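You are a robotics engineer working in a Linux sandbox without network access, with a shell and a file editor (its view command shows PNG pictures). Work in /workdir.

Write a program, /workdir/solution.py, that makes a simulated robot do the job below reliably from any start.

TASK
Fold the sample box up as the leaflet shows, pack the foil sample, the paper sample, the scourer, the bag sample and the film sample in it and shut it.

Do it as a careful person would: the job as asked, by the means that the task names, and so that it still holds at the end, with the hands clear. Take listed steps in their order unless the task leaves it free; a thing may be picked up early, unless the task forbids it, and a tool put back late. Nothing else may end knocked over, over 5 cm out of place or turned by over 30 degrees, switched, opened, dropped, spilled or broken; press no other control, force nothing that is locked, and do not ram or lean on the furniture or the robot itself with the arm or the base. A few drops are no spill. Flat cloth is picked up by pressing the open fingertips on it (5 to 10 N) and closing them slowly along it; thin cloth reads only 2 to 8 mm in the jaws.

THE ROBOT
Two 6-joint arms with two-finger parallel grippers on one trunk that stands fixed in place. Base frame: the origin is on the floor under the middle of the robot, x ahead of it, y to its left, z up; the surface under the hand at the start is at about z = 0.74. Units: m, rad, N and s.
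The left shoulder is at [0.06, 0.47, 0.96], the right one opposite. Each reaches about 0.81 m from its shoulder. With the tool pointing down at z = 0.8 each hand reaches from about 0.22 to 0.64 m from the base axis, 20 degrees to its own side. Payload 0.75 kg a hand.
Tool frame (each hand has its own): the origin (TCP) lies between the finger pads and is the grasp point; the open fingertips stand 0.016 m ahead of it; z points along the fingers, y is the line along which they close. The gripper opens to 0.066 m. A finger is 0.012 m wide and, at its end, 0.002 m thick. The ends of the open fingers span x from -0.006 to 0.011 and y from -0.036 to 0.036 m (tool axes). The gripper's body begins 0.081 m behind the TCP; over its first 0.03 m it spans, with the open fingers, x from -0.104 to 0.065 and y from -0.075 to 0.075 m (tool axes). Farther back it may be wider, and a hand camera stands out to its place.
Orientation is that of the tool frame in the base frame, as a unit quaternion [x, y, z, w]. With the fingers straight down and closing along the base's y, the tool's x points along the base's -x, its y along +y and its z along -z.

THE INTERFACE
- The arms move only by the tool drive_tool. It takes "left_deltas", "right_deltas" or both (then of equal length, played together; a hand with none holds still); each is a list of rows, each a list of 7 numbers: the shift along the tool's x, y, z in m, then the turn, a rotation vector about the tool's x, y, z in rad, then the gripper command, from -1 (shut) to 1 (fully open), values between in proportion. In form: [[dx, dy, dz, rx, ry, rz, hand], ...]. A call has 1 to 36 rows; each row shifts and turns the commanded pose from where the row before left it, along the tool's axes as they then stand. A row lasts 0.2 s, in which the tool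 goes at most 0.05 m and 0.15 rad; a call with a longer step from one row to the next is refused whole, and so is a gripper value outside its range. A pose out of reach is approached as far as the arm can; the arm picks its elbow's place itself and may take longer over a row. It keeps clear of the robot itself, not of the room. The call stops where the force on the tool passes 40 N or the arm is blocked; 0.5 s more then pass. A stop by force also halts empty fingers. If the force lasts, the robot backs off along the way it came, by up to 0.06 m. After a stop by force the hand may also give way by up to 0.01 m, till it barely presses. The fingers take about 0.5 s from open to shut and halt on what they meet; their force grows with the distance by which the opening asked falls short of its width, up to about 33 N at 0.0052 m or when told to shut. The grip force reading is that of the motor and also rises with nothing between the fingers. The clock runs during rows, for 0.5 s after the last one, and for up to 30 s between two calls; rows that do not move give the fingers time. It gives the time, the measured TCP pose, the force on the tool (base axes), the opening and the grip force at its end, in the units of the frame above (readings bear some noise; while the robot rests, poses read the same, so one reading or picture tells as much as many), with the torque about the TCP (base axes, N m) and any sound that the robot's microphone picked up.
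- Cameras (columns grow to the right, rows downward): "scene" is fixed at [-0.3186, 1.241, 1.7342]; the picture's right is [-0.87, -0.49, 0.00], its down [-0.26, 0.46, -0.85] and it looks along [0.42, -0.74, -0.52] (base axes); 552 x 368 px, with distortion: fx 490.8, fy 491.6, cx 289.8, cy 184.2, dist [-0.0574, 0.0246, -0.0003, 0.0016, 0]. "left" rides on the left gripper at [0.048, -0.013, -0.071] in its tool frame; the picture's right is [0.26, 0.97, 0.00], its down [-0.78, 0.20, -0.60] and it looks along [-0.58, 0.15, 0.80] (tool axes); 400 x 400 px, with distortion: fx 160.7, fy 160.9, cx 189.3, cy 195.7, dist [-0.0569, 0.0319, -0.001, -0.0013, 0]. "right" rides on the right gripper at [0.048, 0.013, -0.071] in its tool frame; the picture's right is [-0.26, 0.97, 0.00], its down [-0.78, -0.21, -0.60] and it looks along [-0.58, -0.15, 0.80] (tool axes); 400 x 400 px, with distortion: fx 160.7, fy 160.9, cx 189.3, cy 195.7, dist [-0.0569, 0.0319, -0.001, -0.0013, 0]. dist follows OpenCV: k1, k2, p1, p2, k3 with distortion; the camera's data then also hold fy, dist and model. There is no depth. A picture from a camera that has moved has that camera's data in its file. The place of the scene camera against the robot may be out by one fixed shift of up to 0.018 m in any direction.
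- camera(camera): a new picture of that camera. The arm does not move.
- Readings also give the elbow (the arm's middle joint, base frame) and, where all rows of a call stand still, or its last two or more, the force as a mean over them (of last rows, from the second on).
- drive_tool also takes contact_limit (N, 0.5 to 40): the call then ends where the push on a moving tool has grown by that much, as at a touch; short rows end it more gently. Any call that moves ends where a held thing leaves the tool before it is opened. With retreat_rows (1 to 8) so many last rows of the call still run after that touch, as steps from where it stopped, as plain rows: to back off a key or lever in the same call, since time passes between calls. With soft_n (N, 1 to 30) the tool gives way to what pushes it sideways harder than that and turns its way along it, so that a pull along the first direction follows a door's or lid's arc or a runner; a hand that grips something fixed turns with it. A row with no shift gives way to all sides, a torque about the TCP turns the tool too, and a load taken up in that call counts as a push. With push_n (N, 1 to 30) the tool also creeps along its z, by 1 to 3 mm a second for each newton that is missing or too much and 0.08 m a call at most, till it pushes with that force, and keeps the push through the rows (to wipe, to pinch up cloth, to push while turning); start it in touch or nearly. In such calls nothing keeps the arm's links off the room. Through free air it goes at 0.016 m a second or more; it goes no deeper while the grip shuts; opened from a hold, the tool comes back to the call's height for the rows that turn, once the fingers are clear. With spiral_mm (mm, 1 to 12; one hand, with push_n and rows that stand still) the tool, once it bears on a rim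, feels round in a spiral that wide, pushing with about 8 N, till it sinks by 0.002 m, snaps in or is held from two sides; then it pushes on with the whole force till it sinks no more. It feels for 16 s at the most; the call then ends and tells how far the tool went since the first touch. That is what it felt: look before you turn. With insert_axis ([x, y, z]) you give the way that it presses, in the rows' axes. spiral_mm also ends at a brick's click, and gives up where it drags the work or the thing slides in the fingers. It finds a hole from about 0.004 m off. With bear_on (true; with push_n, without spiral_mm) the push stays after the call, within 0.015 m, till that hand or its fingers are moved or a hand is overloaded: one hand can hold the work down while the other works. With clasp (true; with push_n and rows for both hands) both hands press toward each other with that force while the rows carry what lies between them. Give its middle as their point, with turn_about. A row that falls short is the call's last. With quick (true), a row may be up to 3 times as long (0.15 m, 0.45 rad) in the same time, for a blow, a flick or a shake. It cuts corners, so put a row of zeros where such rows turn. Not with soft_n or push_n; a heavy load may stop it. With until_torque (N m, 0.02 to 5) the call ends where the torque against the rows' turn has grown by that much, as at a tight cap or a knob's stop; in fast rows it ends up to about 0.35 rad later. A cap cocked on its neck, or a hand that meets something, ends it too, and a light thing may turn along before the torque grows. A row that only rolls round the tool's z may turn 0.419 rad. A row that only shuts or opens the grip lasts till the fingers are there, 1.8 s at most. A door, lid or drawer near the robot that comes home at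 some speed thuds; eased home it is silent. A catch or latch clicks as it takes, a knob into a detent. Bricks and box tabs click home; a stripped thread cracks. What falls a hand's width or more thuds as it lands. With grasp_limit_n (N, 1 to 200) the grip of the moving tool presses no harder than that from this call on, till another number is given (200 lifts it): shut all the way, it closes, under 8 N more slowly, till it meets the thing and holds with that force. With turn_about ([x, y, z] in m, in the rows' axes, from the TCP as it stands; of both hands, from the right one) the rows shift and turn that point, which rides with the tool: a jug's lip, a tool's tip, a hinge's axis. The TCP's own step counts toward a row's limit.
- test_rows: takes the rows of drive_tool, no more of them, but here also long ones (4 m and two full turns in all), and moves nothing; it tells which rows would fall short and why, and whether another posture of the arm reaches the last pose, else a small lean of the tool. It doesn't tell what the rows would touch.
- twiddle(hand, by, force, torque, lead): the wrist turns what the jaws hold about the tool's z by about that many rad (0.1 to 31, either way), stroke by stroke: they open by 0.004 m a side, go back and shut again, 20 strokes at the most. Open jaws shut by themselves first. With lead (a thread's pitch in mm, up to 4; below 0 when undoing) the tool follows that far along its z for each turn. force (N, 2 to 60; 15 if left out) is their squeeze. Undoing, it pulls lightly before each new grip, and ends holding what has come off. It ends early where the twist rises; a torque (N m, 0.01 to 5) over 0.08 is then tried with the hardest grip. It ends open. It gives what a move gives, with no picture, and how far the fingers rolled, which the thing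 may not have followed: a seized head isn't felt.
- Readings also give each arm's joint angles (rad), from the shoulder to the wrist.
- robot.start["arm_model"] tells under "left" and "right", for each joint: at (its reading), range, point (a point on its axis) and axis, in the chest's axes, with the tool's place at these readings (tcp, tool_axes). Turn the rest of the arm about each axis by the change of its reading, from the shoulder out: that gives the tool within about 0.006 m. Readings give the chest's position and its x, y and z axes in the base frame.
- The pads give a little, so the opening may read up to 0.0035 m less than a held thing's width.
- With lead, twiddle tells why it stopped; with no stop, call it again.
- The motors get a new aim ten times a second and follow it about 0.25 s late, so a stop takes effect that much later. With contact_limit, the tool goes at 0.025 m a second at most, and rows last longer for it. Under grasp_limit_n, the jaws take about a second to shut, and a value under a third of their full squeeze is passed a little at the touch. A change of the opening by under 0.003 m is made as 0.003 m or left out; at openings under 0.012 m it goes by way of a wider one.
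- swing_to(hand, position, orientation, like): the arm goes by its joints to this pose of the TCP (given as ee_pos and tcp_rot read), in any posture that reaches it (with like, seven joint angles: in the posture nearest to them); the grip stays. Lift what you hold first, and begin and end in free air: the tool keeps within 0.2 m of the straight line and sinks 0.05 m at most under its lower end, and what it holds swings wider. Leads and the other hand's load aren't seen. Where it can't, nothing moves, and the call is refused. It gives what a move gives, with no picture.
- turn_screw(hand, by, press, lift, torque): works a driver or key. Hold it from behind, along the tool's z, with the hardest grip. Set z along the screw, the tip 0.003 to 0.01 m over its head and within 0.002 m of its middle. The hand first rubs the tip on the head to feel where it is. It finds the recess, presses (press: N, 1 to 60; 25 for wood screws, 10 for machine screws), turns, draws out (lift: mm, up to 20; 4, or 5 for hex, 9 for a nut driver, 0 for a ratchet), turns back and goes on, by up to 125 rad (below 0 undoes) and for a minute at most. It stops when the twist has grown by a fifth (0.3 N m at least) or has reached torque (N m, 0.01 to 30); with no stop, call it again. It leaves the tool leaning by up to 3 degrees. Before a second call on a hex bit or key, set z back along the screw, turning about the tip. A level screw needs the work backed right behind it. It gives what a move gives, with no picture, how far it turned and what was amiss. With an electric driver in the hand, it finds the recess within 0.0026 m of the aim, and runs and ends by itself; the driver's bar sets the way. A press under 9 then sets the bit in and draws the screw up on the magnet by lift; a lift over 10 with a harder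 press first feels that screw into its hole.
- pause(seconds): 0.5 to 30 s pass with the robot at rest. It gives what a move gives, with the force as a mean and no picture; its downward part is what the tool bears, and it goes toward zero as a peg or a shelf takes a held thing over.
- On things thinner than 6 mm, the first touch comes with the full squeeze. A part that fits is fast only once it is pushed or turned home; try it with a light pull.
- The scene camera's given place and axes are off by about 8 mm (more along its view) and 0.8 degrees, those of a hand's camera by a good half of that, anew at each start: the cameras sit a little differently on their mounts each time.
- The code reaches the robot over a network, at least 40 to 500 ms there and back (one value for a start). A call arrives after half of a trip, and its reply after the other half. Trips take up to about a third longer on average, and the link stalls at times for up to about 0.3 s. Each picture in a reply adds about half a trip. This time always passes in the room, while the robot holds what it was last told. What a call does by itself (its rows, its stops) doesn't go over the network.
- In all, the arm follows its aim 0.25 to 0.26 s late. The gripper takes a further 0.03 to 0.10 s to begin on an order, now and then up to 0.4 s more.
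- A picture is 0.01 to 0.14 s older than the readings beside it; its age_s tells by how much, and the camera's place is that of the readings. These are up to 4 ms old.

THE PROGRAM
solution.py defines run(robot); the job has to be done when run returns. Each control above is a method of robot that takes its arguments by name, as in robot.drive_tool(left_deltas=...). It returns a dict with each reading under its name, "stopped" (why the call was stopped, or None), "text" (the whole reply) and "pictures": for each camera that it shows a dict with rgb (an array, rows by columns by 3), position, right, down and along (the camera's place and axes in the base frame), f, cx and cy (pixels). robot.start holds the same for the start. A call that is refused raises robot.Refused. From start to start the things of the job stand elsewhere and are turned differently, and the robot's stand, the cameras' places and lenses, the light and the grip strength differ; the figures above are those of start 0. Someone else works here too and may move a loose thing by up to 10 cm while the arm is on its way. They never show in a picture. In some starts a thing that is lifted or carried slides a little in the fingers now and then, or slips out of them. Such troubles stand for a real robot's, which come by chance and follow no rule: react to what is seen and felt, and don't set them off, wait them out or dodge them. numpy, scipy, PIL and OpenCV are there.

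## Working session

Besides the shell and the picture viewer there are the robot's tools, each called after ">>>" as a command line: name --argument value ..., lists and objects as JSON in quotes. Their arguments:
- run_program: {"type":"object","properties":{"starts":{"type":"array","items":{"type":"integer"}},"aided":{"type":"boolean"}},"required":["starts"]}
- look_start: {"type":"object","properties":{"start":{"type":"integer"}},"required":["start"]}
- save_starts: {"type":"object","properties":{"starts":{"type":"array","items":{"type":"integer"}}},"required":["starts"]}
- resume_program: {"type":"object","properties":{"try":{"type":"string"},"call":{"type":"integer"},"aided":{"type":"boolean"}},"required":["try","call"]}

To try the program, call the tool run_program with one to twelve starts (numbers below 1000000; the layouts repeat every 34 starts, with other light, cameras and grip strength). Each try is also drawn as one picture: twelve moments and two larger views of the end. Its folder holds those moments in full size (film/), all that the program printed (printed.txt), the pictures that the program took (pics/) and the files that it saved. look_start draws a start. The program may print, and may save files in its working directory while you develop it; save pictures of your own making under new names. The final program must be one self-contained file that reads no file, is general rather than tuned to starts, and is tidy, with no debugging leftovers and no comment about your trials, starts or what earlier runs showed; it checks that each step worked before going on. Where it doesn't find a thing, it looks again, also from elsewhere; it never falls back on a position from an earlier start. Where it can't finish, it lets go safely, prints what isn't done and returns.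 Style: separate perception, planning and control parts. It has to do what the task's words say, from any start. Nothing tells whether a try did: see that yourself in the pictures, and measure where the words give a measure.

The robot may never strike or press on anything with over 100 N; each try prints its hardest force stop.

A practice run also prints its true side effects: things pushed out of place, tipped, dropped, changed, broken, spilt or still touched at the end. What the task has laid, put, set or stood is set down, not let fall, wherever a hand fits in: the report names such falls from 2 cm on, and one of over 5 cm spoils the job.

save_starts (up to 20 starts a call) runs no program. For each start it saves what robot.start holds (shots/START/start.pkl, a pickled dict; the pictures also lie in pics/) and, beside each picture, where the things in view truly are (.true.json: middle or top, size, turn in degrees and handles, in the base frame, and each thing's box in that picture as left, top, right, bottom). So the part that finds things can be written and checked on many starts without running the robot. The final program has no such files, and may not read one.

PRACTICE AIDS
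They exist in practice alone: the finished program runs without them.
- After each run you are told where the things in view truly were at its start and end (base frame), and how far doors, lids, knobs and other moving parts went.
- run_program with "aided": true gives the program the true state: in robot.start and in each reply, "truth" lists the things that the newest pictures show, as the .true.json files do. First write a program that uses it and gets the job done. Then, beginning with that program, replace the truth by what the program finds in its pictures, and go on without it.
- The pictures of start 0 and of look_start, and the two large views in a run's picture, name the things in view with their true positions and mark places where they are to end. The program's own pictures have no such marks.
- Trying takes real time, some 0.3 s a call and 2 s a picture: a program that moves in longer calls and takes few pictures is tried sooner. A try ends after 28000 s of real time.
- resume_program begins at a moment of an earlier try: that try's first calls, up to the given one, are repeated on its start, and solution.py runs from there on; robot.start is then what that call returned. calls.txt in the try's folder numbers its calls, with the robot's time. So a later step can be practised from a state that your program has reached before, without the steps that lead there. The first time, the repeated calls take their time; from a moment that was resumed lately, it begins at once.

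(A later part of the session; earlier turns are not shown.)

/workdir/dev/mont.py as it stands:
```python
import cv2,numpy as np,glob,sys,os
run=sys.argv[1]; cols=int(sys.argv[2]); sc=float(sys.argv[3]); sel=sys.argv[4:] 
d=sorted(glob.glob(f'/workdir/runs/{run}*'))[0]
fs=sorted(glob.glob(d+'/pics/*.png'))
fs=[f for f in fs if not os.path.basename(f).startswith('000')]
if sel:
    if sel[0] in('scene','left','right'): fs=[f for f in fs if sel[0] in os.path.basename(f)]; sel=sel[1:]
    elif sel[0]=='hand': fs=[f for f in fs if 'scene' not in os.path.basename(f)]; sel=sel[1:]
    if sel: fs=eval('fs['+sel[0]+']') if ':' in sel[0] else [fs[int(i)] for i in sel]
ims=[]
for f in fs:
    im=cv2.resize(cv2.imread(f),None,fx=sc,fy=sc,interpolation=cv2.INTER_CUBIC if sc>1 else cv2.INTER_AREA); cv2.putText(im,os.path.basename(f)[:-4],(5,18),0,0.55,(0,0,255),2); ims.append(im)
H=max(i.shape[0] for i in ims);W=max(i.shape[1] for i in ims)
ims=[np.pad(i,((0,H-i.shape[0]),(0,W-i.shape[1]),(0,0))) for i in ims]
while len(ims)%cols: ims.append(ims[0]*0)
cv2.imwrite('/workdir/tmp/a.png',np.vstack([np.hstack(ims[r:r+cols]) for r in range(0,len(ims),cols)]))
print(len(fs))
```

```bash
cd /workdir; ls; ls dev; wc -l dev/*.py; cat dev/e.py; cat mk.sh; cat rep.sh
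```

```text
dev
mk.sh
pics
rep.sh
runs
shots
solution.py
start0
tmp
base.py
bundle.py
bundle2.py
dry.py
e.py
flat.py
h1.py
h2.py
lib0.py
mont.py
rect.py
tmpl.py
   63 dev/base.py
   33 dev/bundle.py
   38 dev/bundle2.py
   34 dev/dry.py
   11 dev/e.py
   72 dev/flat.py
  223 dev/h1.py
  362 dev/h2.py
   15 dev/lib0.py
   17 dev/mont.py
   23 dev/rect.py
   29 dev/tmpl.py
  920 total
def exp(s):
    s.restore('078_start8',186); s.cam('scene')
    s.move(right=frame(p=[0,-0.05,0.08])@s.goal['right']); s.move(left=frame(p=[0,0,0.1])@s.goal['left']); park(s,'right'); park(s,'left')
    for part,out,hinge,w,along,flip in (('right lid wing',180,104.4,48,245,-1),('left lid wing',0,104.4,48,-245,1),('lid flap',-90,312,49,0,-1)):
        P=[part,'lid','back wall']
        for i in range(3):
            lift(s,'right',out,hinge,w,along,flip,P,top=33,swing=i==0)
            if s.T[P[0]]['now']>11: break
        if out==180: hold(s,'left',(0,-120),-80,36,spin=90,swing=True,F=20,gap=2)
        sweep(s,'right',out,hinge,w,along,0,flip,P,goal=175)
    s.cam('scene')
cat dev/base.py dev/h1.py dev/h2.py dev/e.py > solution.py
d=$(ls -d /workdir/runs/* | tail -1); cat $d/out.txt; python3 /workdir/dev/mont.py $(basename $d) ${1:-4} ${2:-1} $3 $4 $5 $6 $7 $8 $9
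```

>>> resume_program --try "runs/078_start8" --call 186 --aided true

```text
start 8: the program ran to its end; ended at 464 s after 72 calls; force stops 0; side effects: trial box back is still touched; picture: runs/079_start8/film.png
truly, at the start (base frame, m): sample box middle [0.435, 0.021, 0.741], turned -179.0 degrees; foil sample middle [0.352, 0.297, 0.751], turned -5.0 degrees; sample box inside top [0.435, 0.019, 0.743], turned -179.0 degrees; paper sample middle [0.37, 0.386, 0.751], turned -163.0 degrees; scourer middle [0.618, -0.522, 0.751], turned 153.0 degrees; bag sample middle [0.338, -0.469, 0.753], turned 20.0 degrees; film sample middle [0.549, -0.414, 0.753], turned 32.0 degrees; sample box lid flap middle [0.439, -0.315, 0.741], turned to 0.0 degrees (shut 90.0, open 0.0); sample box lid middle [0.437, -0.208, 0.741], turned to 0.0 degrees (shut 90.0, open 0.0); sample box left lid wing middle [0.563, -0.21, 0.741], turned to 0.0 degrees (shut 90.0, open 0.0); sample box right lid wing middle [0.311, -0.213, 0.741], turned to 0.0 degrees (shut 90.0, open 0.0); sample box right side middle [0.298, 0.019, 0.741], turned to 0.0 degrees (shut 90.0, open 0.0); sample box right front ear middle [0.297, 0.134, 0.741], turned to -0.0 degrees (shut 90.0, open 0.0); sample box back wall middle [0.436, -0.096, 0.741], turned to -0.0 degrees (shut 90.0, open 0.0); sample box front wall middle [0.433, 0.137, 0.741], turned to -0.0 degrees (shut 90.0, open 0.0); sample box right back ear middle [0.3, -0.096, 0.741], turned to 0.0 degrees (shut 90.0, open 0.0)
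truly, at the end (base frame, m): sample box middle [0.417, 0.028, 0.741], turned 179.0 degrees; foil sample middle [0.352, 0.297, 0.751], turned -5.0 degrees; sample box inside top [0.417, 0.026, 0.743], turned 179.0 degrees; paper sample middle [0.37, 0.386, 0.751], turned -163.0 degrees; scourer middle [0.618, -0.522, 0.751], turned 153.0 degrees; bag sample middle [0.338, -0.469, 0.753], turned 20.0 degrees; film sample middle [0.549, -0.414, 0.753], turned 32.0 degrees; sample box back wall middle [0.416, -0.089, 0.741], turned to -0.0 degrees (shut 90.0, open 0.0); sample box right back ear middle [0.336, -0.061, 0.769], turned to 82.3 degrees (shut 90.0, open 0.0); sample box lid flap middle [0.413, -0.285, 0.765], turned to 88.6 degrees (shut 90.0, open 0.0); sample box left back ear middle [0.497, -0.066, 0.769], turned to 76.0 degrees (shut 90.0, open 0.0); sample box lid middle [0.414, -0.2, 0.741], turned to 0.0 degrees (shut 90.0, open 0.0); sample box left lid wing middle [0.519, -0.205, 0.763], turned to 88.5 degrees (shut 90.0, open 0.0); sample box right side middle [0.308, 0.029, 0.769], turned to 89.1 degrees (shut 90.0, open 0.0); sample box right lid wing middle [0.311, -0.202, 0.763], turned to 92.8 degrees (shut 90.0, open 0.0); sample box left side middle [0.527, 0.026, 0.769], turned to 89.1 degrees (shut 90.0, open 0.0)
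truly, parts that move: sample box lid flap turns from 90 (shut) to 0 (open) degrees: 0 at the start, 0 to 171.2 on the way, 88.6 at the end; sample box lid turns from 90 (shut) to 0 (open) degrees: 0 at the start, 0 to 4.2 on the way, 0 at the end; sample box left lid wing turns from 90 (shut) to 0 (open) degrees: 0 at the start, 0 to 171.5 on the way, 88.5 at the end; sample box right lid wing turns from 90 (shut) to 0 (open) degrees: 0 at the start, 0 to 172 on the way, 92.8 at the end; sample box right side turns from 90 (shut) to 0 (open) degrees: 0 at the start, 0 to 89.2 on the way, 89.1 at the end; sample box right front ear turns from 90 (shut) to 0 (open) degrees: -0 at the start, -0 to -0 on the way, -0 at the end; sample box back wall turns from 90 (shut) to 0 (open) degrees: -0 at the start, -0.3 to 0.2 on the way, -0 at the end; sample box front wall turns from 90 (shut) to 0 (open) degrees: -0 at the start, -0 to 90.5 on the way, 89.5 at the end
```

```bash
cd /workdir; sh rep.sh 2 1.5
```

```text
#201 A-15.7 | g64.0/4 A-15.3 | 15: g58.6/5 A-14.5 22/0/-0 F23 | 30: g50.8/0 A-13.2 6/0/-0 F18 t363 [416 28 2 -1/0] rlw=6 ld=0 bw=-0
#210 A-16.1 | g58.6/5 A-12.3 | 15: g57.0/8 A-12.4 29/0/-0 F19 | 30: g51.0/3 A-9.4 44/0/-0 F20 t380 [417 29 2 0/0] rlw=19 ld=0 bw=-0
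#217 60 a44 t392 [417 28 1 1/0] rlw=50 ld=0 bw=-0 r(-102 -245 27) g66 F(-17 -8 0) ap79
#218 140 a141 t394 [416 29 1 2/0] rlw=134 ld=0 bw=-0 r(-51 -245 29) g66 F(-17 -8 5) ap51
#219 end a172 t396 [416 29 1 2/0] rlw=169 ld=0 bw=-0 r(-36 -245 13) g66 F(-14 -7 7) ap49
#220 end a174 t397 [416 29 1 2/0] rlw=172 ld=0 bw=-0 r(-35 -246 12) g66 F(-0 -2 11) ap49
#221 off a83 t399 [416 29 1 2/0] rlw=93 ld=0 bw=-0 r(-90 -241 89) g66 F(1 -1 -8) ap87
#232 A-15.0 | g61.0/5 A-14.0 | 15: g57.0/5 A-14.1 22/0/-0 F26 | 30: g54.8/6 A-13.5 40/0/-0 F24 | 33: g54.3/5 A-11.8 44/0/-0 F22 t419 [416 29 1 2/0] llw=18 ld=0 bw=-0
#236 60 a52 t426 [418 28 1 -1/0] llw=44 ld=4 bw=-0 r(105 -242 30) g66 F(29 10 -6) ap99
#237 140 a132 t428 [418 27 1 -1/0] llw=116 ld=0 bw=-0 r(58 -245 35) g66 F(22 6 -3) ap68
#238 end a175 t430 [418 27 1 -1/0] llw=172 ld=0 bw=-0 r(44 -239 10) g66 F(8 -0 10) ap57
#239 off a83 t432 [418 27 1 -1/0] llw=88 ld=0 bw=-0 r(94 -239 88) g66 F(-3 -1 -8) ap103
#250 A-16.1 | g58.9/4 A-9.8 | 15: g55.6/5 A-9.6 21/0/-0 F17 | 30: g52.1/5 A-8.3 38/0/-0 F16 | 33: g51.6/4 A-7.0 41/0/-0 F20 t451 [417 28 1 -1/0] lf=16 ld=0 bw=-0
#254 60 a46 t458 [417 28 1 -1/0] lf=56 ld=0 bw=-0 r(1 -306 29) g66 F(-4 -8 -7) ap110
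#255 140 a145 t460 [417 28 1 -1/0] lf=144 ld=-0 bw=-0 r(1 -248 29) g66 F(-13 -11 5) ap55
#256 end a173 t462 [417 28 1 -1/0] lf=171 ld=0 bw=-0 r(0 -238 12) g66 F(-9 -10 6) ap44
#257 off a82 t464 [417 28 1 -1/0] lf=89 ld=0 bw=-0 r(-1 -293 88) g66 F(-2 -1 -8) ap112
2
```

View /workdir/tmp/a.png

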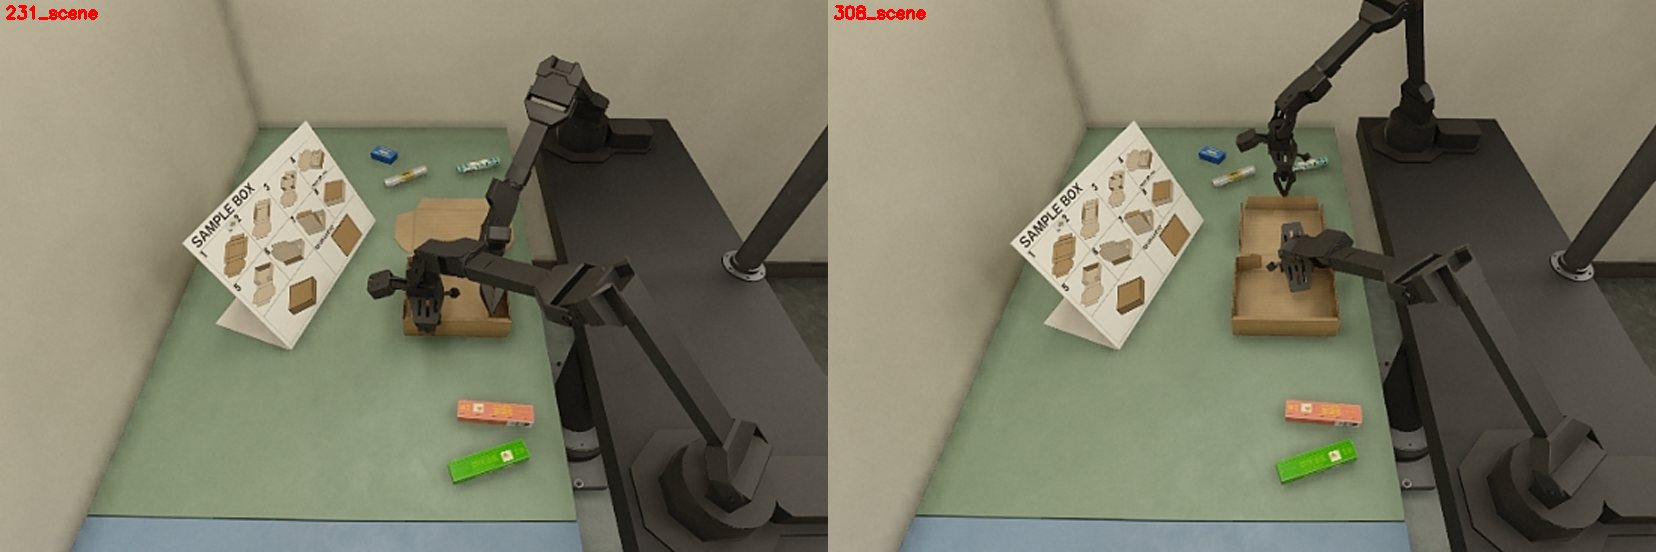

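```bash
cd /workdir; cat dev/base.py dev/h1.py
```

```text
import numpy as np, cv2, pickle, time
from scipy.spatial.transform import Rotation as Rot
from scipy.ndimage import map_coordinates
np.set_printoptions(precision=3,suppress=True,linewidth=200)
TABLE=0.74
def rot(axis,deg):
    a=np.radians(deg); c,s=np.cos(a),np.sin(a)
    if axis=='x': return np.array([[1,0,0],[0,c,-s],[0,s,c]])
    if axis=='y': return np.array([[c,0,s],[0,1,0],[-s,0,c]])
    return np.array([[c,-s,0],[s,c,0],[0,0,1.]])
def expm(w): return cv2.Rodrigues(np.asarray(w,float))[0]
def logm(R): return Rot.from_matrix(R).as_rotvec()
def frame(R=None,p=(0,0,0)):
    T=np.eye(4); T[:3,3]=p
    if R is not None: T[:3,:3]=R
    return T
def inv(T): return frame(T[:3,:3].T,-T[:3,:3].T@T[:3,3])
def apply(T,P): return np.asarray(P)@T[:3,:3].T+T[:3,3]
DOWN=np.diag([-1.,1,-1])
SIGN={'left':-1,'right':1}
SHOULDER={'left':np.array([0.06,0.47,0.96]),'right':np.array([0.06,-0.47,0.96])}
UPPER=np.array([0.05955,0,0.3]); FORE=0.3; HAND=0.1998
LIM=np.array([[-3.054,3.054],[-1.815,1.2217],[0.035,3.106],[-3.054,3.054],[-1.8326,2.199],[-3.054,3.054]])
def _ry(a): c,s=np.cos(a),np.sin(a); return np.array([[c,0,s],[0,1,0],[-s,0,c]])
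def _rz(a): c,s=np.cos(a),np.sin(a); return np.array([[c,-s,0],[s,c,0],[0,0,1.]])
def chain(h,q):
    s=SIGN[h]; R1=_rz(s*q[0]); p0=SHOULDER[h]
    p1=p0+R1@_ry(q[1])@UPPER; R3=R1@_ry(q[1]+q[2]); p2=p1+FORE*R3[:,2]
    R4=R3@_rz(s*q[3]); R=R4@_ry(q[4])@_rz(s*q[5])
    axes=np.array([s*R1[:,2],R1[:,1],R1[:,1],s*R3[:,2],R4[:,1],s*R[:,2]])
    return frame(R,p2+HAND*R[:,2]),np.array([p0,p0,p1,p2,p2,p2]),axes
def fk(h,q): return chain(h,q)[0]
def jac(h,q):
    T,P,A=chain(h,q); return np.vstack([np.cross(A,T[:3,3]-P).T,A.T])
def ik(h,T,near=None):
    s=SIGN[h]; w=T[:3,3]-HAND*T[:3,2]-SHOULDER[h]; d=np.linalg.norm(w); u=np.linalg.norm(UPPER)
    if d>u+FORE-1e-4: return None
    az=np.arctan2(w[1],w[0]); off=np.arctan2(UPPER[0],UPPER[2])
    bend=np.arccos(np.clip((d*d-u*u-FORE**2)/(2*u*FORE),-1,1))
    a1=np.arctan2(np.hypot(w[0],w[1]),w[2])-np.arctan2(FORE*np.sin(bend),u+FORE*np.cos(bend))
    M=(_rz(az)@_ry(a1+bend)).T@T[:3,:3]
    sols=[]
    for k in (1,-1):
        q=np.array([s*az,a1-off,bend+off,s*np.arctan2(k*M[1,2],k*M[0,2]),k*np.arccos(np.clip(M[2,2],-1,1)),s*np.arctan2(k*M[2,1],-k*M[2,0])])
        sols.append(q)
    if near is None: return sols[0]
    return min(sols,key=lambda q:np.abs(q-near).max())
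def margin(q): return -1 if q is None else min((q-LIM[:,0]).min(),(LIM[:,1]-q).min())
def pose(r,h): return frame(Rot.from_quat(r[h+'_tcp_rot']).as_matrix(),r[h+'_ee_pos'])
def joints(r,h): return np.delete(np.array(r[h+'_joint angles']),2)
def rows_to(T0,T1,g,n):
    R=T0[:3,:3]; w=logm(R.T@T1[:3,:3])/n; d=(T1[:3,3]-T0[:3,3])/n; out=[]
    for i in range(n):
        out.append([float(v) for v in np.r_[R.T@d,w,g]]); R=R@expm(w)
    return out
def nrows(T0,T1,step=0.04,turn=0.13):
    return int(max(1,np.ceil(np.linalg.norm(T1[:3,3]-T0[:3,3])/step),np.ceil(np.linalg.norm(logm(T0[:3,:3].T@T1[:3,:3]))/turn)))
def cam_frame(c):
    R=np.array([c['right'],c['down'],c['along']],float).T; U,_,V=np.linalg.svd(R); return frame(U@V,c['position'])
def project(c,q):
    z=np.maximum(q[...,2],1e-3); x=np.clip(q[...,0]/z,-2,2);y=np.clip(q[...,1]/z,-2,2)
    k1,k2,p1,p2,k3=c['dist']; r2=x*x+y*y; s=1+k1*r2+k2*r2*r2+k3*r2**3
    return np.stack([c['f']*(x*s+2*p1*x*y+p2*(r2+2*x*x))+c['cx'],c['fy']*(y*s+p1*(r2+2*y*y)+2*p2*x*y)+c['cy']],-1)
CAL8={'left':np.r_[np.radians([0.8,-0.1,0,-3.5,1.6,-4.9,.1,0,0]),.0055,-.0031,-.003,np.radians([.4,-.1,-.2]),.0047,-.0059,-.0014],
 'right':np.r_[np.radians([1.2,0,-.6,-4,-2.3,-3.4,.7,0,0]),.0027,-.0001,.0023,np.radians([-.4,.3,.1]),-.0104,.0017,-.0002]}
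def mount(h):
    s=-SIGN[h]; return cam_frame(dict(right=[.2563*s,.9666,0],down=[-.7763,.2052*s,-.596],along=[-.576,.1528*s,.803],position=[.0477,-.0126*s,-.0712]))
def aim(az,lean,spin=0,side=0):
    """fingers point toward azimuth az, leaning lean deg from straight down; spin about the fingers"""
    return rot('z',az)@rot('x',side)@rot('y',-lean)@DOWN@rot('z',spin)
KP=np.array([200,245,245,60,85,15.])
def grav(h,q):
    T,P,A=chain(h,q)
    pts=[(0.5*(P[1]+P[2]),0.8,1),(0.5*(P[2]+P[3]),0.9,2),(P[3]+0.07*T[:3,2],0.8,4)]
    return np.array([sum(np.cross(p-P[j],[0,0,-9.8*m])@A[j] for p,m,k in pts if k>=j or k==4) for j in range(6)])
def lead(h,q,z,F=np.zeros(3)):
    G=grav(h,q); tau=jac(h,q)[:3].T@F
    bias=np.array([0,-5.5-2.4*G[1],-4.7,-20*G[3],-1.2-12*G[4],0]); fr=np.array([2.8,7.5+1.6*abs(G[1]-tau[1]),7.5,2.8,4.4,2.8])
    if F.any(): fr*=0.6
    return (bias+z*fr)/1000+tau/KP
def interp(T0,T1,t): return frame(T0[:3,:3]@expm(t*logm(T0[:3,:3].T@T1[:3,:3])),T0[:3,3]*(1-t)+T1[:3,3]*t)
class H:
    def __init__(s,robot,cal=CAL8):
        s.robot=robot; s.r=robot.start; s.cal=cal; s.cmd={h:pose(s.r,h) for h in SIGN}; s.g={h:1 if s.r[h+'_finger_gap']>0.06 else -1 for h in SIGN}; s.log=[]; s.T={}; s.note(s.r); s.out=open('out.txt','w'); s.goal={h:s.true(h) for h in SIGN}
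        s.z={h:np.zeros(6) for h in SIGN}; s.qd={h:s.q(h) for h in SIGN}; s.F={h:np.zeros(3) for h in SIGN}; s.trim={h:np.zeros(6) for h in SIGN}; s.n0=0
    def restore(s,run,n):
        L=pickle.load(open('/workdir/runs/%s/log.pkl'%run,'rb')); e=[e for e in L if e[4]==n][0]
        s.cmd,s.g,s.goal,s.z,s.qd,s.F,s.trim,T=e[3]; s.T={**T,**s.T}; s.n0=n; s.r=[x for x in L if x[4]<=n and 'time' in x[2]][-1][2]
    def p(s,*a): print(*a,file=s.out,flush=True)
    def note(s,r):
        for t in r.get('truth',[]): s.T[t['name'].replace('sample box ','')]=t
        s.fresh=[t['name'].replace('sample box ','') for t in r.get('truth',[])]
    def base(s,h):
        x=s.cal[h]; S=frame(p=SHOULDER[h]); return S@frame(expm(x[12:15]),x[15:18])@inv(S)
    def q(s,h): return joints(s.r,h)
    def true(s,h): return s.base(h)@fk(h,s.q(h)+s.cal[h][:6])
    def motor(s,h,T,near):
        q=ik(h,inv(s.base(h))@T,near)
        if q is None or margin(q-s.cal[h][:6])<0.01: raise Exception('unreachable %s %s %s'%(h,T[:3,3],q))
        return q-s.cal[h][:6]
    def call(s,name,**k):
        import copy
        r=getattr(s.robot,name)(**k); s.note(r)
        if 'time' in r: s.r=r
        s.log.append((name,k,r,copy.deepcopy((s.cmd,s.g,s.goal,s.z,s.qd,s.F,s.trim,s.T)),s.n0+len(s.log)+1)); return r
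    def cam(s,*hs):
        for h in hs: s.call('camera',camera=h)
    def swing(s,h,T,like=None):
        q=s.motor(h,T,like); C=fk(h,q); s.z[h]=np.sign(q-s.q(h)); s.cmd[h]=C; s.goal[h]=T; s.qd[h]=q; s.F[h]=np.zeros(3); s.trim[h]=np.zeros(6)
        r=s.call('swing_to',hand=h,position=C[:3,3].tolist(),orientation=Rot.from_matrix(C[:3,:3]).as_quat().tolist(),like=np.insert(q,2,0).tolist())
        if r['stopped']: raise Exception(r['stopped'])
    def move(s,left=None,right=None,gl=None,gr=None,fl=None,fr=None,step=0.028,turn=0.1,wait=0,**kw):
        W={h:(w if isinstance(w,list) else [w]) for h,w in (('left',left),('right',right)) if w is not None}
        for h,g,f in (('left',gl,fl),('right',gr,fr)):
            if g is not None: s.g[h]=g
            if f is not None: s.F[h]=np.array(f,float)
            if (g is not None or f is not None) and h not in W: W[h]=[s.goal[h]]
        path={h:[] for h in W}
        for i in range(max(len(w) for w in W.values())):
            C={h:W[h][min(i,len(W[h])-1)] for h in W}; n=max(nrows(s.goal[h],C[h],step,turn) for h in W)
            for h in W: path[h]+=[interp(s.goal[h],C[h],(k+1)/n) for k in range(n)]; s.goal[h]=C[h]
        cs={h:[] for h in W}
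        for h in W:
            for k,T in enumerate(path[h]):
                q=s.motor(h,T,s.qd[h]); s.z[h]=np.clip(s.z[h]+(q-s.qd[h])/0.0015,-1,1)
                for qq in ([s.qd[h],q] if k==0 else [q]):
                    cs[h].append(fk(h,qq+lead(h,qq,s.z[h],s.F[h])+s.trim[h]))
                s.qd[h]=q
        return s.drive({h:[(C,s.g[h]) for C in cs[h]+cs[h][-1:]*wait] for h in W},**kw)
    def drive(s,items,**kw):
        import re
        k=0; N=len(items[list(items)[0]])
        while k<N:
            rows={h:[] for h in items}; ends=[]
            while k<N:
                n=max(nrows(s.cmd[h],items[h][k][0],0.048,0.145) for h in items)
                if ends and ends[-1][0]+n>36: break
                for h in items: rows[h]+=rows_to(s.cmd[h],*items[h][k],n); s.cmd[h]=items[h][k][0]
                ends.append((len(rows[h]),k)); k+=1
            r=s.call('drive_tool',**{h+'_deltas':rows[h] for h in items},**kw)
            if r['stopped'] or 'out of reach' in r['text']:
                s.p('STOP',(r['stopped'] or '')[:60],[l[-90:] for l in r['text'].split('\n') if 'reach' in l])
                for h in items: s.cmd[h]=pose(r,h)
                if 'held thing' in (r['stopped'] or ''):
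                    row=int(re.search(r'row (\d+)',r['stopped']).group(1)); k=[j for e,j in ends if e>=row][0]; continue
                for h in items: s.qd[h]=s.q(h); s.goal[h]=s.true(h)
                if 'force' in (r['stopped'] or ''): raise Exception('force')
                break
        return r
    def settle(s,*hs,tol=0.0012,n=3):
        for i in range(n):
            bad=[h for h in hs if np.linalg.norm((s.true(h)-s.goal[h])[:3,3])>tol]
            if not bad: break
            for h in bad: s.trim[h]+=0.8*(s.qd[h]-s.q(h)); s.qd[h]=s.q(h)
            s.move(**{h:s.goal[h] for h in bad})
    def box(s):
        b=s.T['sample box']; return frame(rot('z',(b['yaw']+360)%360-180),[*b['centre'][:2],TABLE])
    def show(s,tag,B,hands=SIGN,parts=(),y=0):
        t=''; f=lambda v,d=0:'('+' '.join('%.*f'%(d,x) for x in v)+')'
        for h in hands:
            T=s.true(h); t+=' %s tip%s err%s F%s g%.0f'%(h[0],f(apply(inv(B)@T,[0.0,y,0.016])*1000),f(B[:3,:3].T@(T-s.goal[h])[:3,3]*1000),f(B[:3,:3].T@s.r[h+'_ft_force']),s.r[h+'_finger_gap']*1000)
        b=s.T['sample box']; ab=lambda n:''.join(w[0] for w in n.split())+('d' if n=='lid' else '')
        s.p('#%d %s t%.0f'%(s.n0+len(s.log),tag,s.r['time']),t,'box',f(apply(inv(B),b['centre'])*1000),b['yaw'],b['tilt'],' '.join('%s=%.0f%s'%(ab(n),s.T[n]['now'],'' if n in s.fresh else '?') for n in parts if n in s.T),*[l for l in s.r['text'].split('\n') if 'sound' in l or 'heard' in l])
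def run(robot):
    s=H(robot)
    try: exp(s)
    except Exception as e:
        if type(robot).__name__=='Mock': raise
        s.p('EXC',e); s.cam('scene','left','right')
    finally: pickle.dump(s.log,open('log.pkl','wb'))
def tip(B,p,R,y=0,x=0.0):
    R=B[:3,:3]@R; return frame(R,apply(B,np.array(p)/1000)-R@[x,y,0.016])
def straddle(B,out,p,phi,beta,gap,flip,ref='in'):
    """p=(outward,along,z) mm of the inner ('in') or outer finger's lowest tip corner; phi raises the outer finger; beta leans about the closing axis"""
    L=B@frame(rot('z',out)); y=np.array([flip,0,0.]); z=np.array([0,0,-1.]); R0=np.array([np.cross(y,z),y,z]).T
    R=rot('y',-phi)@rot('x',beta)@R0
    xc=0.0085 if R[2,0]<-0.02 else (-0.0005 if R[2,0]>0.02 else 0.004)
    return tip(L,p,R,(-1 if ref=='in' else 1)*flip*(gap+1)/2000,xc)
def G(gap): return float(np.clip(gap/33-1,-1,1))

def path(s,h,items,F=None,wait=0,**kw):
    """items: (pose,gap mm) one per row"""
    if F is not None: s.F[h]=np.array(F,float)
    out=[]
    for k,(T,gap) in enumerate(items):
        q=s.motor(h,T,s.qd[h]); s.z[h]=np.clip(s.z[h]+(q-s.qd[h])/0.0015,-1,1)
        C=fk(h,q+lead(h,q,s.z[h],s.F[h])+s.trim[h]); s.qd[h]=q; s.goal[h]=T; s.g[h]=G(gap); out.append((C,s.g[h]))
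    return s.drive({h:out+out[-1:]*wait},**kw)
H.path=path

def land(s,h,P,zs,gap=66):
    for i,z in enumerate(zs):
        s.move(**{h:P(z)},step=0.025 if i==0 else 0.006)
        if i<len(zs)-1: s.trim[h]+=0.8*(s.qd[h]-s.q(h)); s.qd[h]=s.q(h)
def hold(s,h,p,az,lean,spin=0,F=14,swing=False,gap=60):
    B=s.box(); R=aim(az,lean,spin); P=lambda z: tip(B,[p[0],p[1],z],R,0,0.0085 if R[2,0]<0 else -0.0005)
    s.g[h]=G(gap)
    if swing: s.swing(h,P(110))
    else: s.move(**{h:P(110)})
    s.move(**{h:P(3)},step=0.025); s.path(h,[(P(3),gap)],[0,0,-F]); return P
def unhold(s,h,z=0.09):
    T=s.true(h); s.path(h,[(s.goal[h],(s.g[h]+1)*33)],[0,0,0]); s.move(**{h:frame(p=[0,0,z])@s.goal[h]})
def rep(s,B,t,h,*parts):
    b=s.T['sample box']; s.p('#%d'%(s.n0+len(s.log)),t,'F',np.round(s.r[h+'_ft_force']),'g%.1f/%.0f'%(s.r[h+'_finger_gap']*1000,s.r[h+'_grasp_force']),[s.T[p]['now'] if p in s.fresh else None for p in parts],np.round(apply(inv(B),b['centre'])*1000),b['yaw'],b['tilt'],*[l for l in s.r['text'].split('\n') if 'sound' in l or 'heard' in l])
def spheres(T,gap,h=None,q=None):
    L=[]
    for k in (1,-1):
        y=gap/2
        L+=[(4,k*(y+2),11,5.5),(4,k*(y+4),0,8),(3,k*(y+7),-14,12),(3,k*(y+10),-30,17)]+[(x,k*(y+12),z,17) for x in (-10,14) for z in (-48,-66)]
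    L+=[(x,y,-88,16) for x in (-12,12) for y in np.linspace(-62,62,7)]
    L+=[(55,0,-82,24),(33,0,-90,20),(-70,0,-108,28),(-95,0,-120,30),(-45,0,-100,22),(-12,0,-125,36),(-12,0,-160,36),(0,0,-200,40)]
    L=np.array(L)/1000; P=apply(T,L[:,:3]); r=L[:,3]
    if q is not None:
        J=chain(h,q)[1]; P=np.vstack([P]+[J[3]+(J[2]-J[3])*t for t in np.linspace(.1,1,8)]); r=np.r_[r,[0.036]*8]
    return P,r
def apart(s):
    (P,r),(Q,t)=[spheres(s.true(h),s.r[h+'_finger_gap']*1000,h,s.q(h)) for h in SIGN]
    return (np.linalg.norm(P[:,None]-Q,axis=2)-r[:,None]-t).min()*1000
def rep(s,B,t,h,*parts):
    b=s.T['sample box']; s.p('#%d'%(s.n0+len(s.log)),t,'F',np.round(s.r[h+'_ft_force']),'g%.1f/%.0f'%(s.r[h+'_finger_gap']*1000,s.r[h+'_grasp_force']),[s.T[p]['now'] if p in s.fresh else None for p in parts],np.round(apply(inv(B),b['centre'])*1000),b['yaw'],b['tilt'],'ap%.0f'%apart(s),'tip',np.round(apply(inv(B)@s.true(h),[0.004,0,.016])*1000),*[l for l in s.r['text'].split('\n') if 'sound' in l or 'heard' in l])
PARK={'left':frame(aim(-30,10,0),[0.36,0.33,0.98]),'right':frame(aim(30,10,0),[0.36,-0.33,0.98])}
def park(s,h): s.swing(h,PARK[h])
def state(s,t,*parts,h=None):
    b=s.T['sample box']; ab=lambda n:''.join(w[0] for w in n.split())+('d' if n=='lid' else '')
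    x=''
    if h: x=' %s(%.0f %.0f %.0f) g%.0f F(%.0f %.0f %.0f) ap%.0f'%(h[0],*apply(inv(s.box())@s.true(h),[.004,0,.016])*1000,s.r[h+'_finger_gap']*1000,*s.r[h+'_ft_force'],apart(s))
    s.p('#%d %s t%.0f'%(s.n0+len(s.log),t,s.r['time']),'[%.0f %.0f %.0f %.0f/%.0f]'%(b['centre'][0]*1000,b['centre'][1]*1000,b['centre'][2]*1000-740,b['yaw']%360-180,b['tilt']),' '.join('%s=%.0f%s'%(ab(n),s.T[n]['now'],'' if n in s.fresh else '?') for n in parts if n in s.T)+x,*[l for l in s.r['text'].split('\n') if 'sound' in l or 'heard' in l])
def drag(s,x,y,yaw,pl=(0,60),pr=(0,-210),F=10):
    B=s.box(); G_=frame(rot('z',yaw),[x,y,TABLE]); p={'left':pl,'right':pr}
    P=lambda h,B,z: tip(B,[*p[h],z],DOWN,0,.004)
    for h in SIGN: s.g[h]=1; s.swing(h,P(h,B,90))
    s.move(left=P('left',B,3),right=P('right',B,3)); s.move(fl=[0,0,-F],fr=[0,0,-F])
    off={h:(s.true(h)-P(h,B,3))[:3,3]*[1,1,0] for h in SIGN}; W={h:frame(p=off[h])@P(h,G_,3) for h in SIGN}
    s.move(**W,step=0.012,turn=0.04); state(s,'drag')
    if type(s.robot).__name__=='Mock': s.T['sample box'].update(centre=[x,y,.741],yaw=yaw-180)
    for i in range(2):
        e={h:(W[h]-s.true(h))[:3,3]*[1,1,0] for h in SIGN}
        if max(np.linalg.norm(v) for v in e.values())<0.004: break
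        s.move(**{h:frame(p=np.clip(e[h],-.01,.01))@s.goal[h] for h in SIGN},step=0.008); state(s,'drag')
    for h in SIGN: s.goal[h]=s.true(h); s.qd[h]=s.q(h)
    s.move(fl=[0,0,0],fr=[0,0,0]); s.move(**{h:frame(p=[0,0,.09])@s.goal[h] for h in SIGN}); state(s,'drag')
def lift(s,h,out,hinge,w,along,flip,parts,lim=8,press=20,clear=3,top=39,swing=True,phi0=-2.8,bias=0,floor=0.01):
    B=s.box(); a=67-clear-w; s.trim[h]*=0; o=(B@frame(rot('z',out)))[:3,0]
    def P(z,phi,gap=64): return straddle(B,out,[hinge-a,along,z],phi,0,gap,flip)
    s.g[h]=1
    if swing: s.swing(h,P(110,phi0,66))
    land(s,h,lambda z:P(z,phi0,66),(22,11,3))
    s.path(h,[(P(3,phi0,66),66)],[0,0,-press])
    s.path(h,[(P(3,phi0),0)],wait=4,grasp_limit_n=lim*.65); log=['%.1f'%(s.r[h+'_finger_gap']*1000)]
    g=floor or w
    for ps in ((-1,1,3,5,7.5,10,12.5,15),np.arange(18,30.1,3),np.arange(33,top+.1,3)):
        if not len(ps): continue
        s.path(h,[(P(3+2*np.sin(np.radians(max(p,0))),p),g) for p in ps],np.array([0,0,-press*(1 if ps[0]<10 else .9 if ps[0]<25 else .8)])-bias*o,grasp_limit_n=lim)
        log.append('%g: g%.1f/%.0f %s F%.0f'%(ps[-1],s.r[h+'_finger_gap']*1000,s.r[h+'_grasp_force'],'/'.join('%.0f'%s.T[n]['now'] for n in parts),np.linalg.norm(s.r[h+'_ft_force'])))
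    s.path(h,[(P(6,top),g),(P(11,top),66),(P(16,top),66),(P(26,top),66)],[0,0,0]); s.move(**{h:P(80,0)}); state(s,' | '.join(log),*parts)
def fix(s,h,gain=0.8):
    s.trim[h]+=gain*(s.qd[h]-s.q(h)); s.qd[h]=s.q(h)
def sweep(s,h,out,hinge,w,along,beta,flip,parts,phi=-5,pre=5,end=(-36,17),swing=False):
    B=s.box(); th=np.radians(s.T[parts[0]]['now']); s.trim[h]*=0; s.g[h]=1; k=w/55.4
    def Q(u,z,phi=phi): return straddle(B,out,[hinge+u,along,z],phi,beta,66,flip,'out')
    r=lambda t: state(s,t,*parts,h=h)
    z0=max(w*np.sin(th)-13,3+66*np.sin(np.radians(max(phi,0))))
    if swing: s.swing(h,Q(w+8,80))
    else: s.move(**{h:Q(w+8,70)})
    land(s,h,lambda z:Q(w+8,z),(30,z0))
    s.move(**{h:[Q(w*np.cos(th)-pre,z0)]+[Q(w*np.cos(t)-pre,max(z0,min(w*np.sin(t)-13,30*k))) for t in np.radians([25,35,45,60]) if t>th]},step=0.008); r('60')
    fix(s,h,0.6); s.move(**{h:[Q(0,32*k),Q(-20*k,37*k),Q(-31*k,29*k)]},step=0.015); r('140')
    for i in range(3): fix(s,h); s.move(**{h:Q(end[0]*k,end[1]*k)},step=0.01); r('end')
    s.trim[h]*=0; s.move(**{h:[Q(-22*k,42*k),Q(8,44*k),Q(14,85)]},step=0.025); r('off')
def ear(s,h,sx,sy,flip,part,side,beta=22,z=10,swing=False):
    """sx: +1 far, sy: +1 front"""
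    B=s.box(); out=0 if sx>0 else 180; s.trim[h]*=0; s.g[h]=1
    def A(u,v,z=z,gap=66,ref='in'): return straddle(B,out,[107.5+u,sx*sy*(85.6+v),z],0,-beta*sx*sy,gap,flip,ref),gap
    O=lambda u,v,z=z,gap=44: A(u,v,z,gap,'out')
    r=lambda t: state(s,t,part,side,h=h)
    s.g[h]=G(44)
    if swing: s.swing(h,O(24,46,95)[0])
    else: s.move(**{h:O(24,46,95)[0]})
    land(s,h,lambda z:O(24,46,z)[0],(50,z)); r('down')
    s.path(h,[O(*p) for p in ((12,46),(0,46),(-12,44),(-23,38),(-33,28),(-40,16),(-42,4))]); r('90')
    fix(s,h,.6); s.path(h,[O(*p) for p in ((-42,-4),(-41,-10))]); r('110')
    s.trim[h]*=0; s.path(h,[O(*p) for p in ((-42,10),(-42,30),(-42,55),(-20,58),(0,58),(14,58))]); r('back')
    s.path(h,[A(*p,z,56) for p in ((-33,42),(-34,28),(-38,15),(-40,2))]); r('90')
    fix(s,h,.6); s.path(h,[A(*p) for p in ((-39,-9),(-36,-19),(-34,-27))]); r('130')
    fix(s,h,.6); s.path(h,[A(u,v,z,g) for u,v,g in ((-30,-32,56),(-27,-34,44),(-24,-35,32),(-20,-35,22))],wait=4,grasp_limit_n=12); r('crimp'); s.cam('scene')
    s.trim[h]*=0; s.path(h,[A(u,v,zz,g) for u,v,zz,g in ((-28,-32,z,50),(-38,-20,z,66),(-44,0,z,66),(-42,18,z,66),(-42,24,45,66),(-42,24,75,66),(-42,24,100,66))]); r('off')
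```

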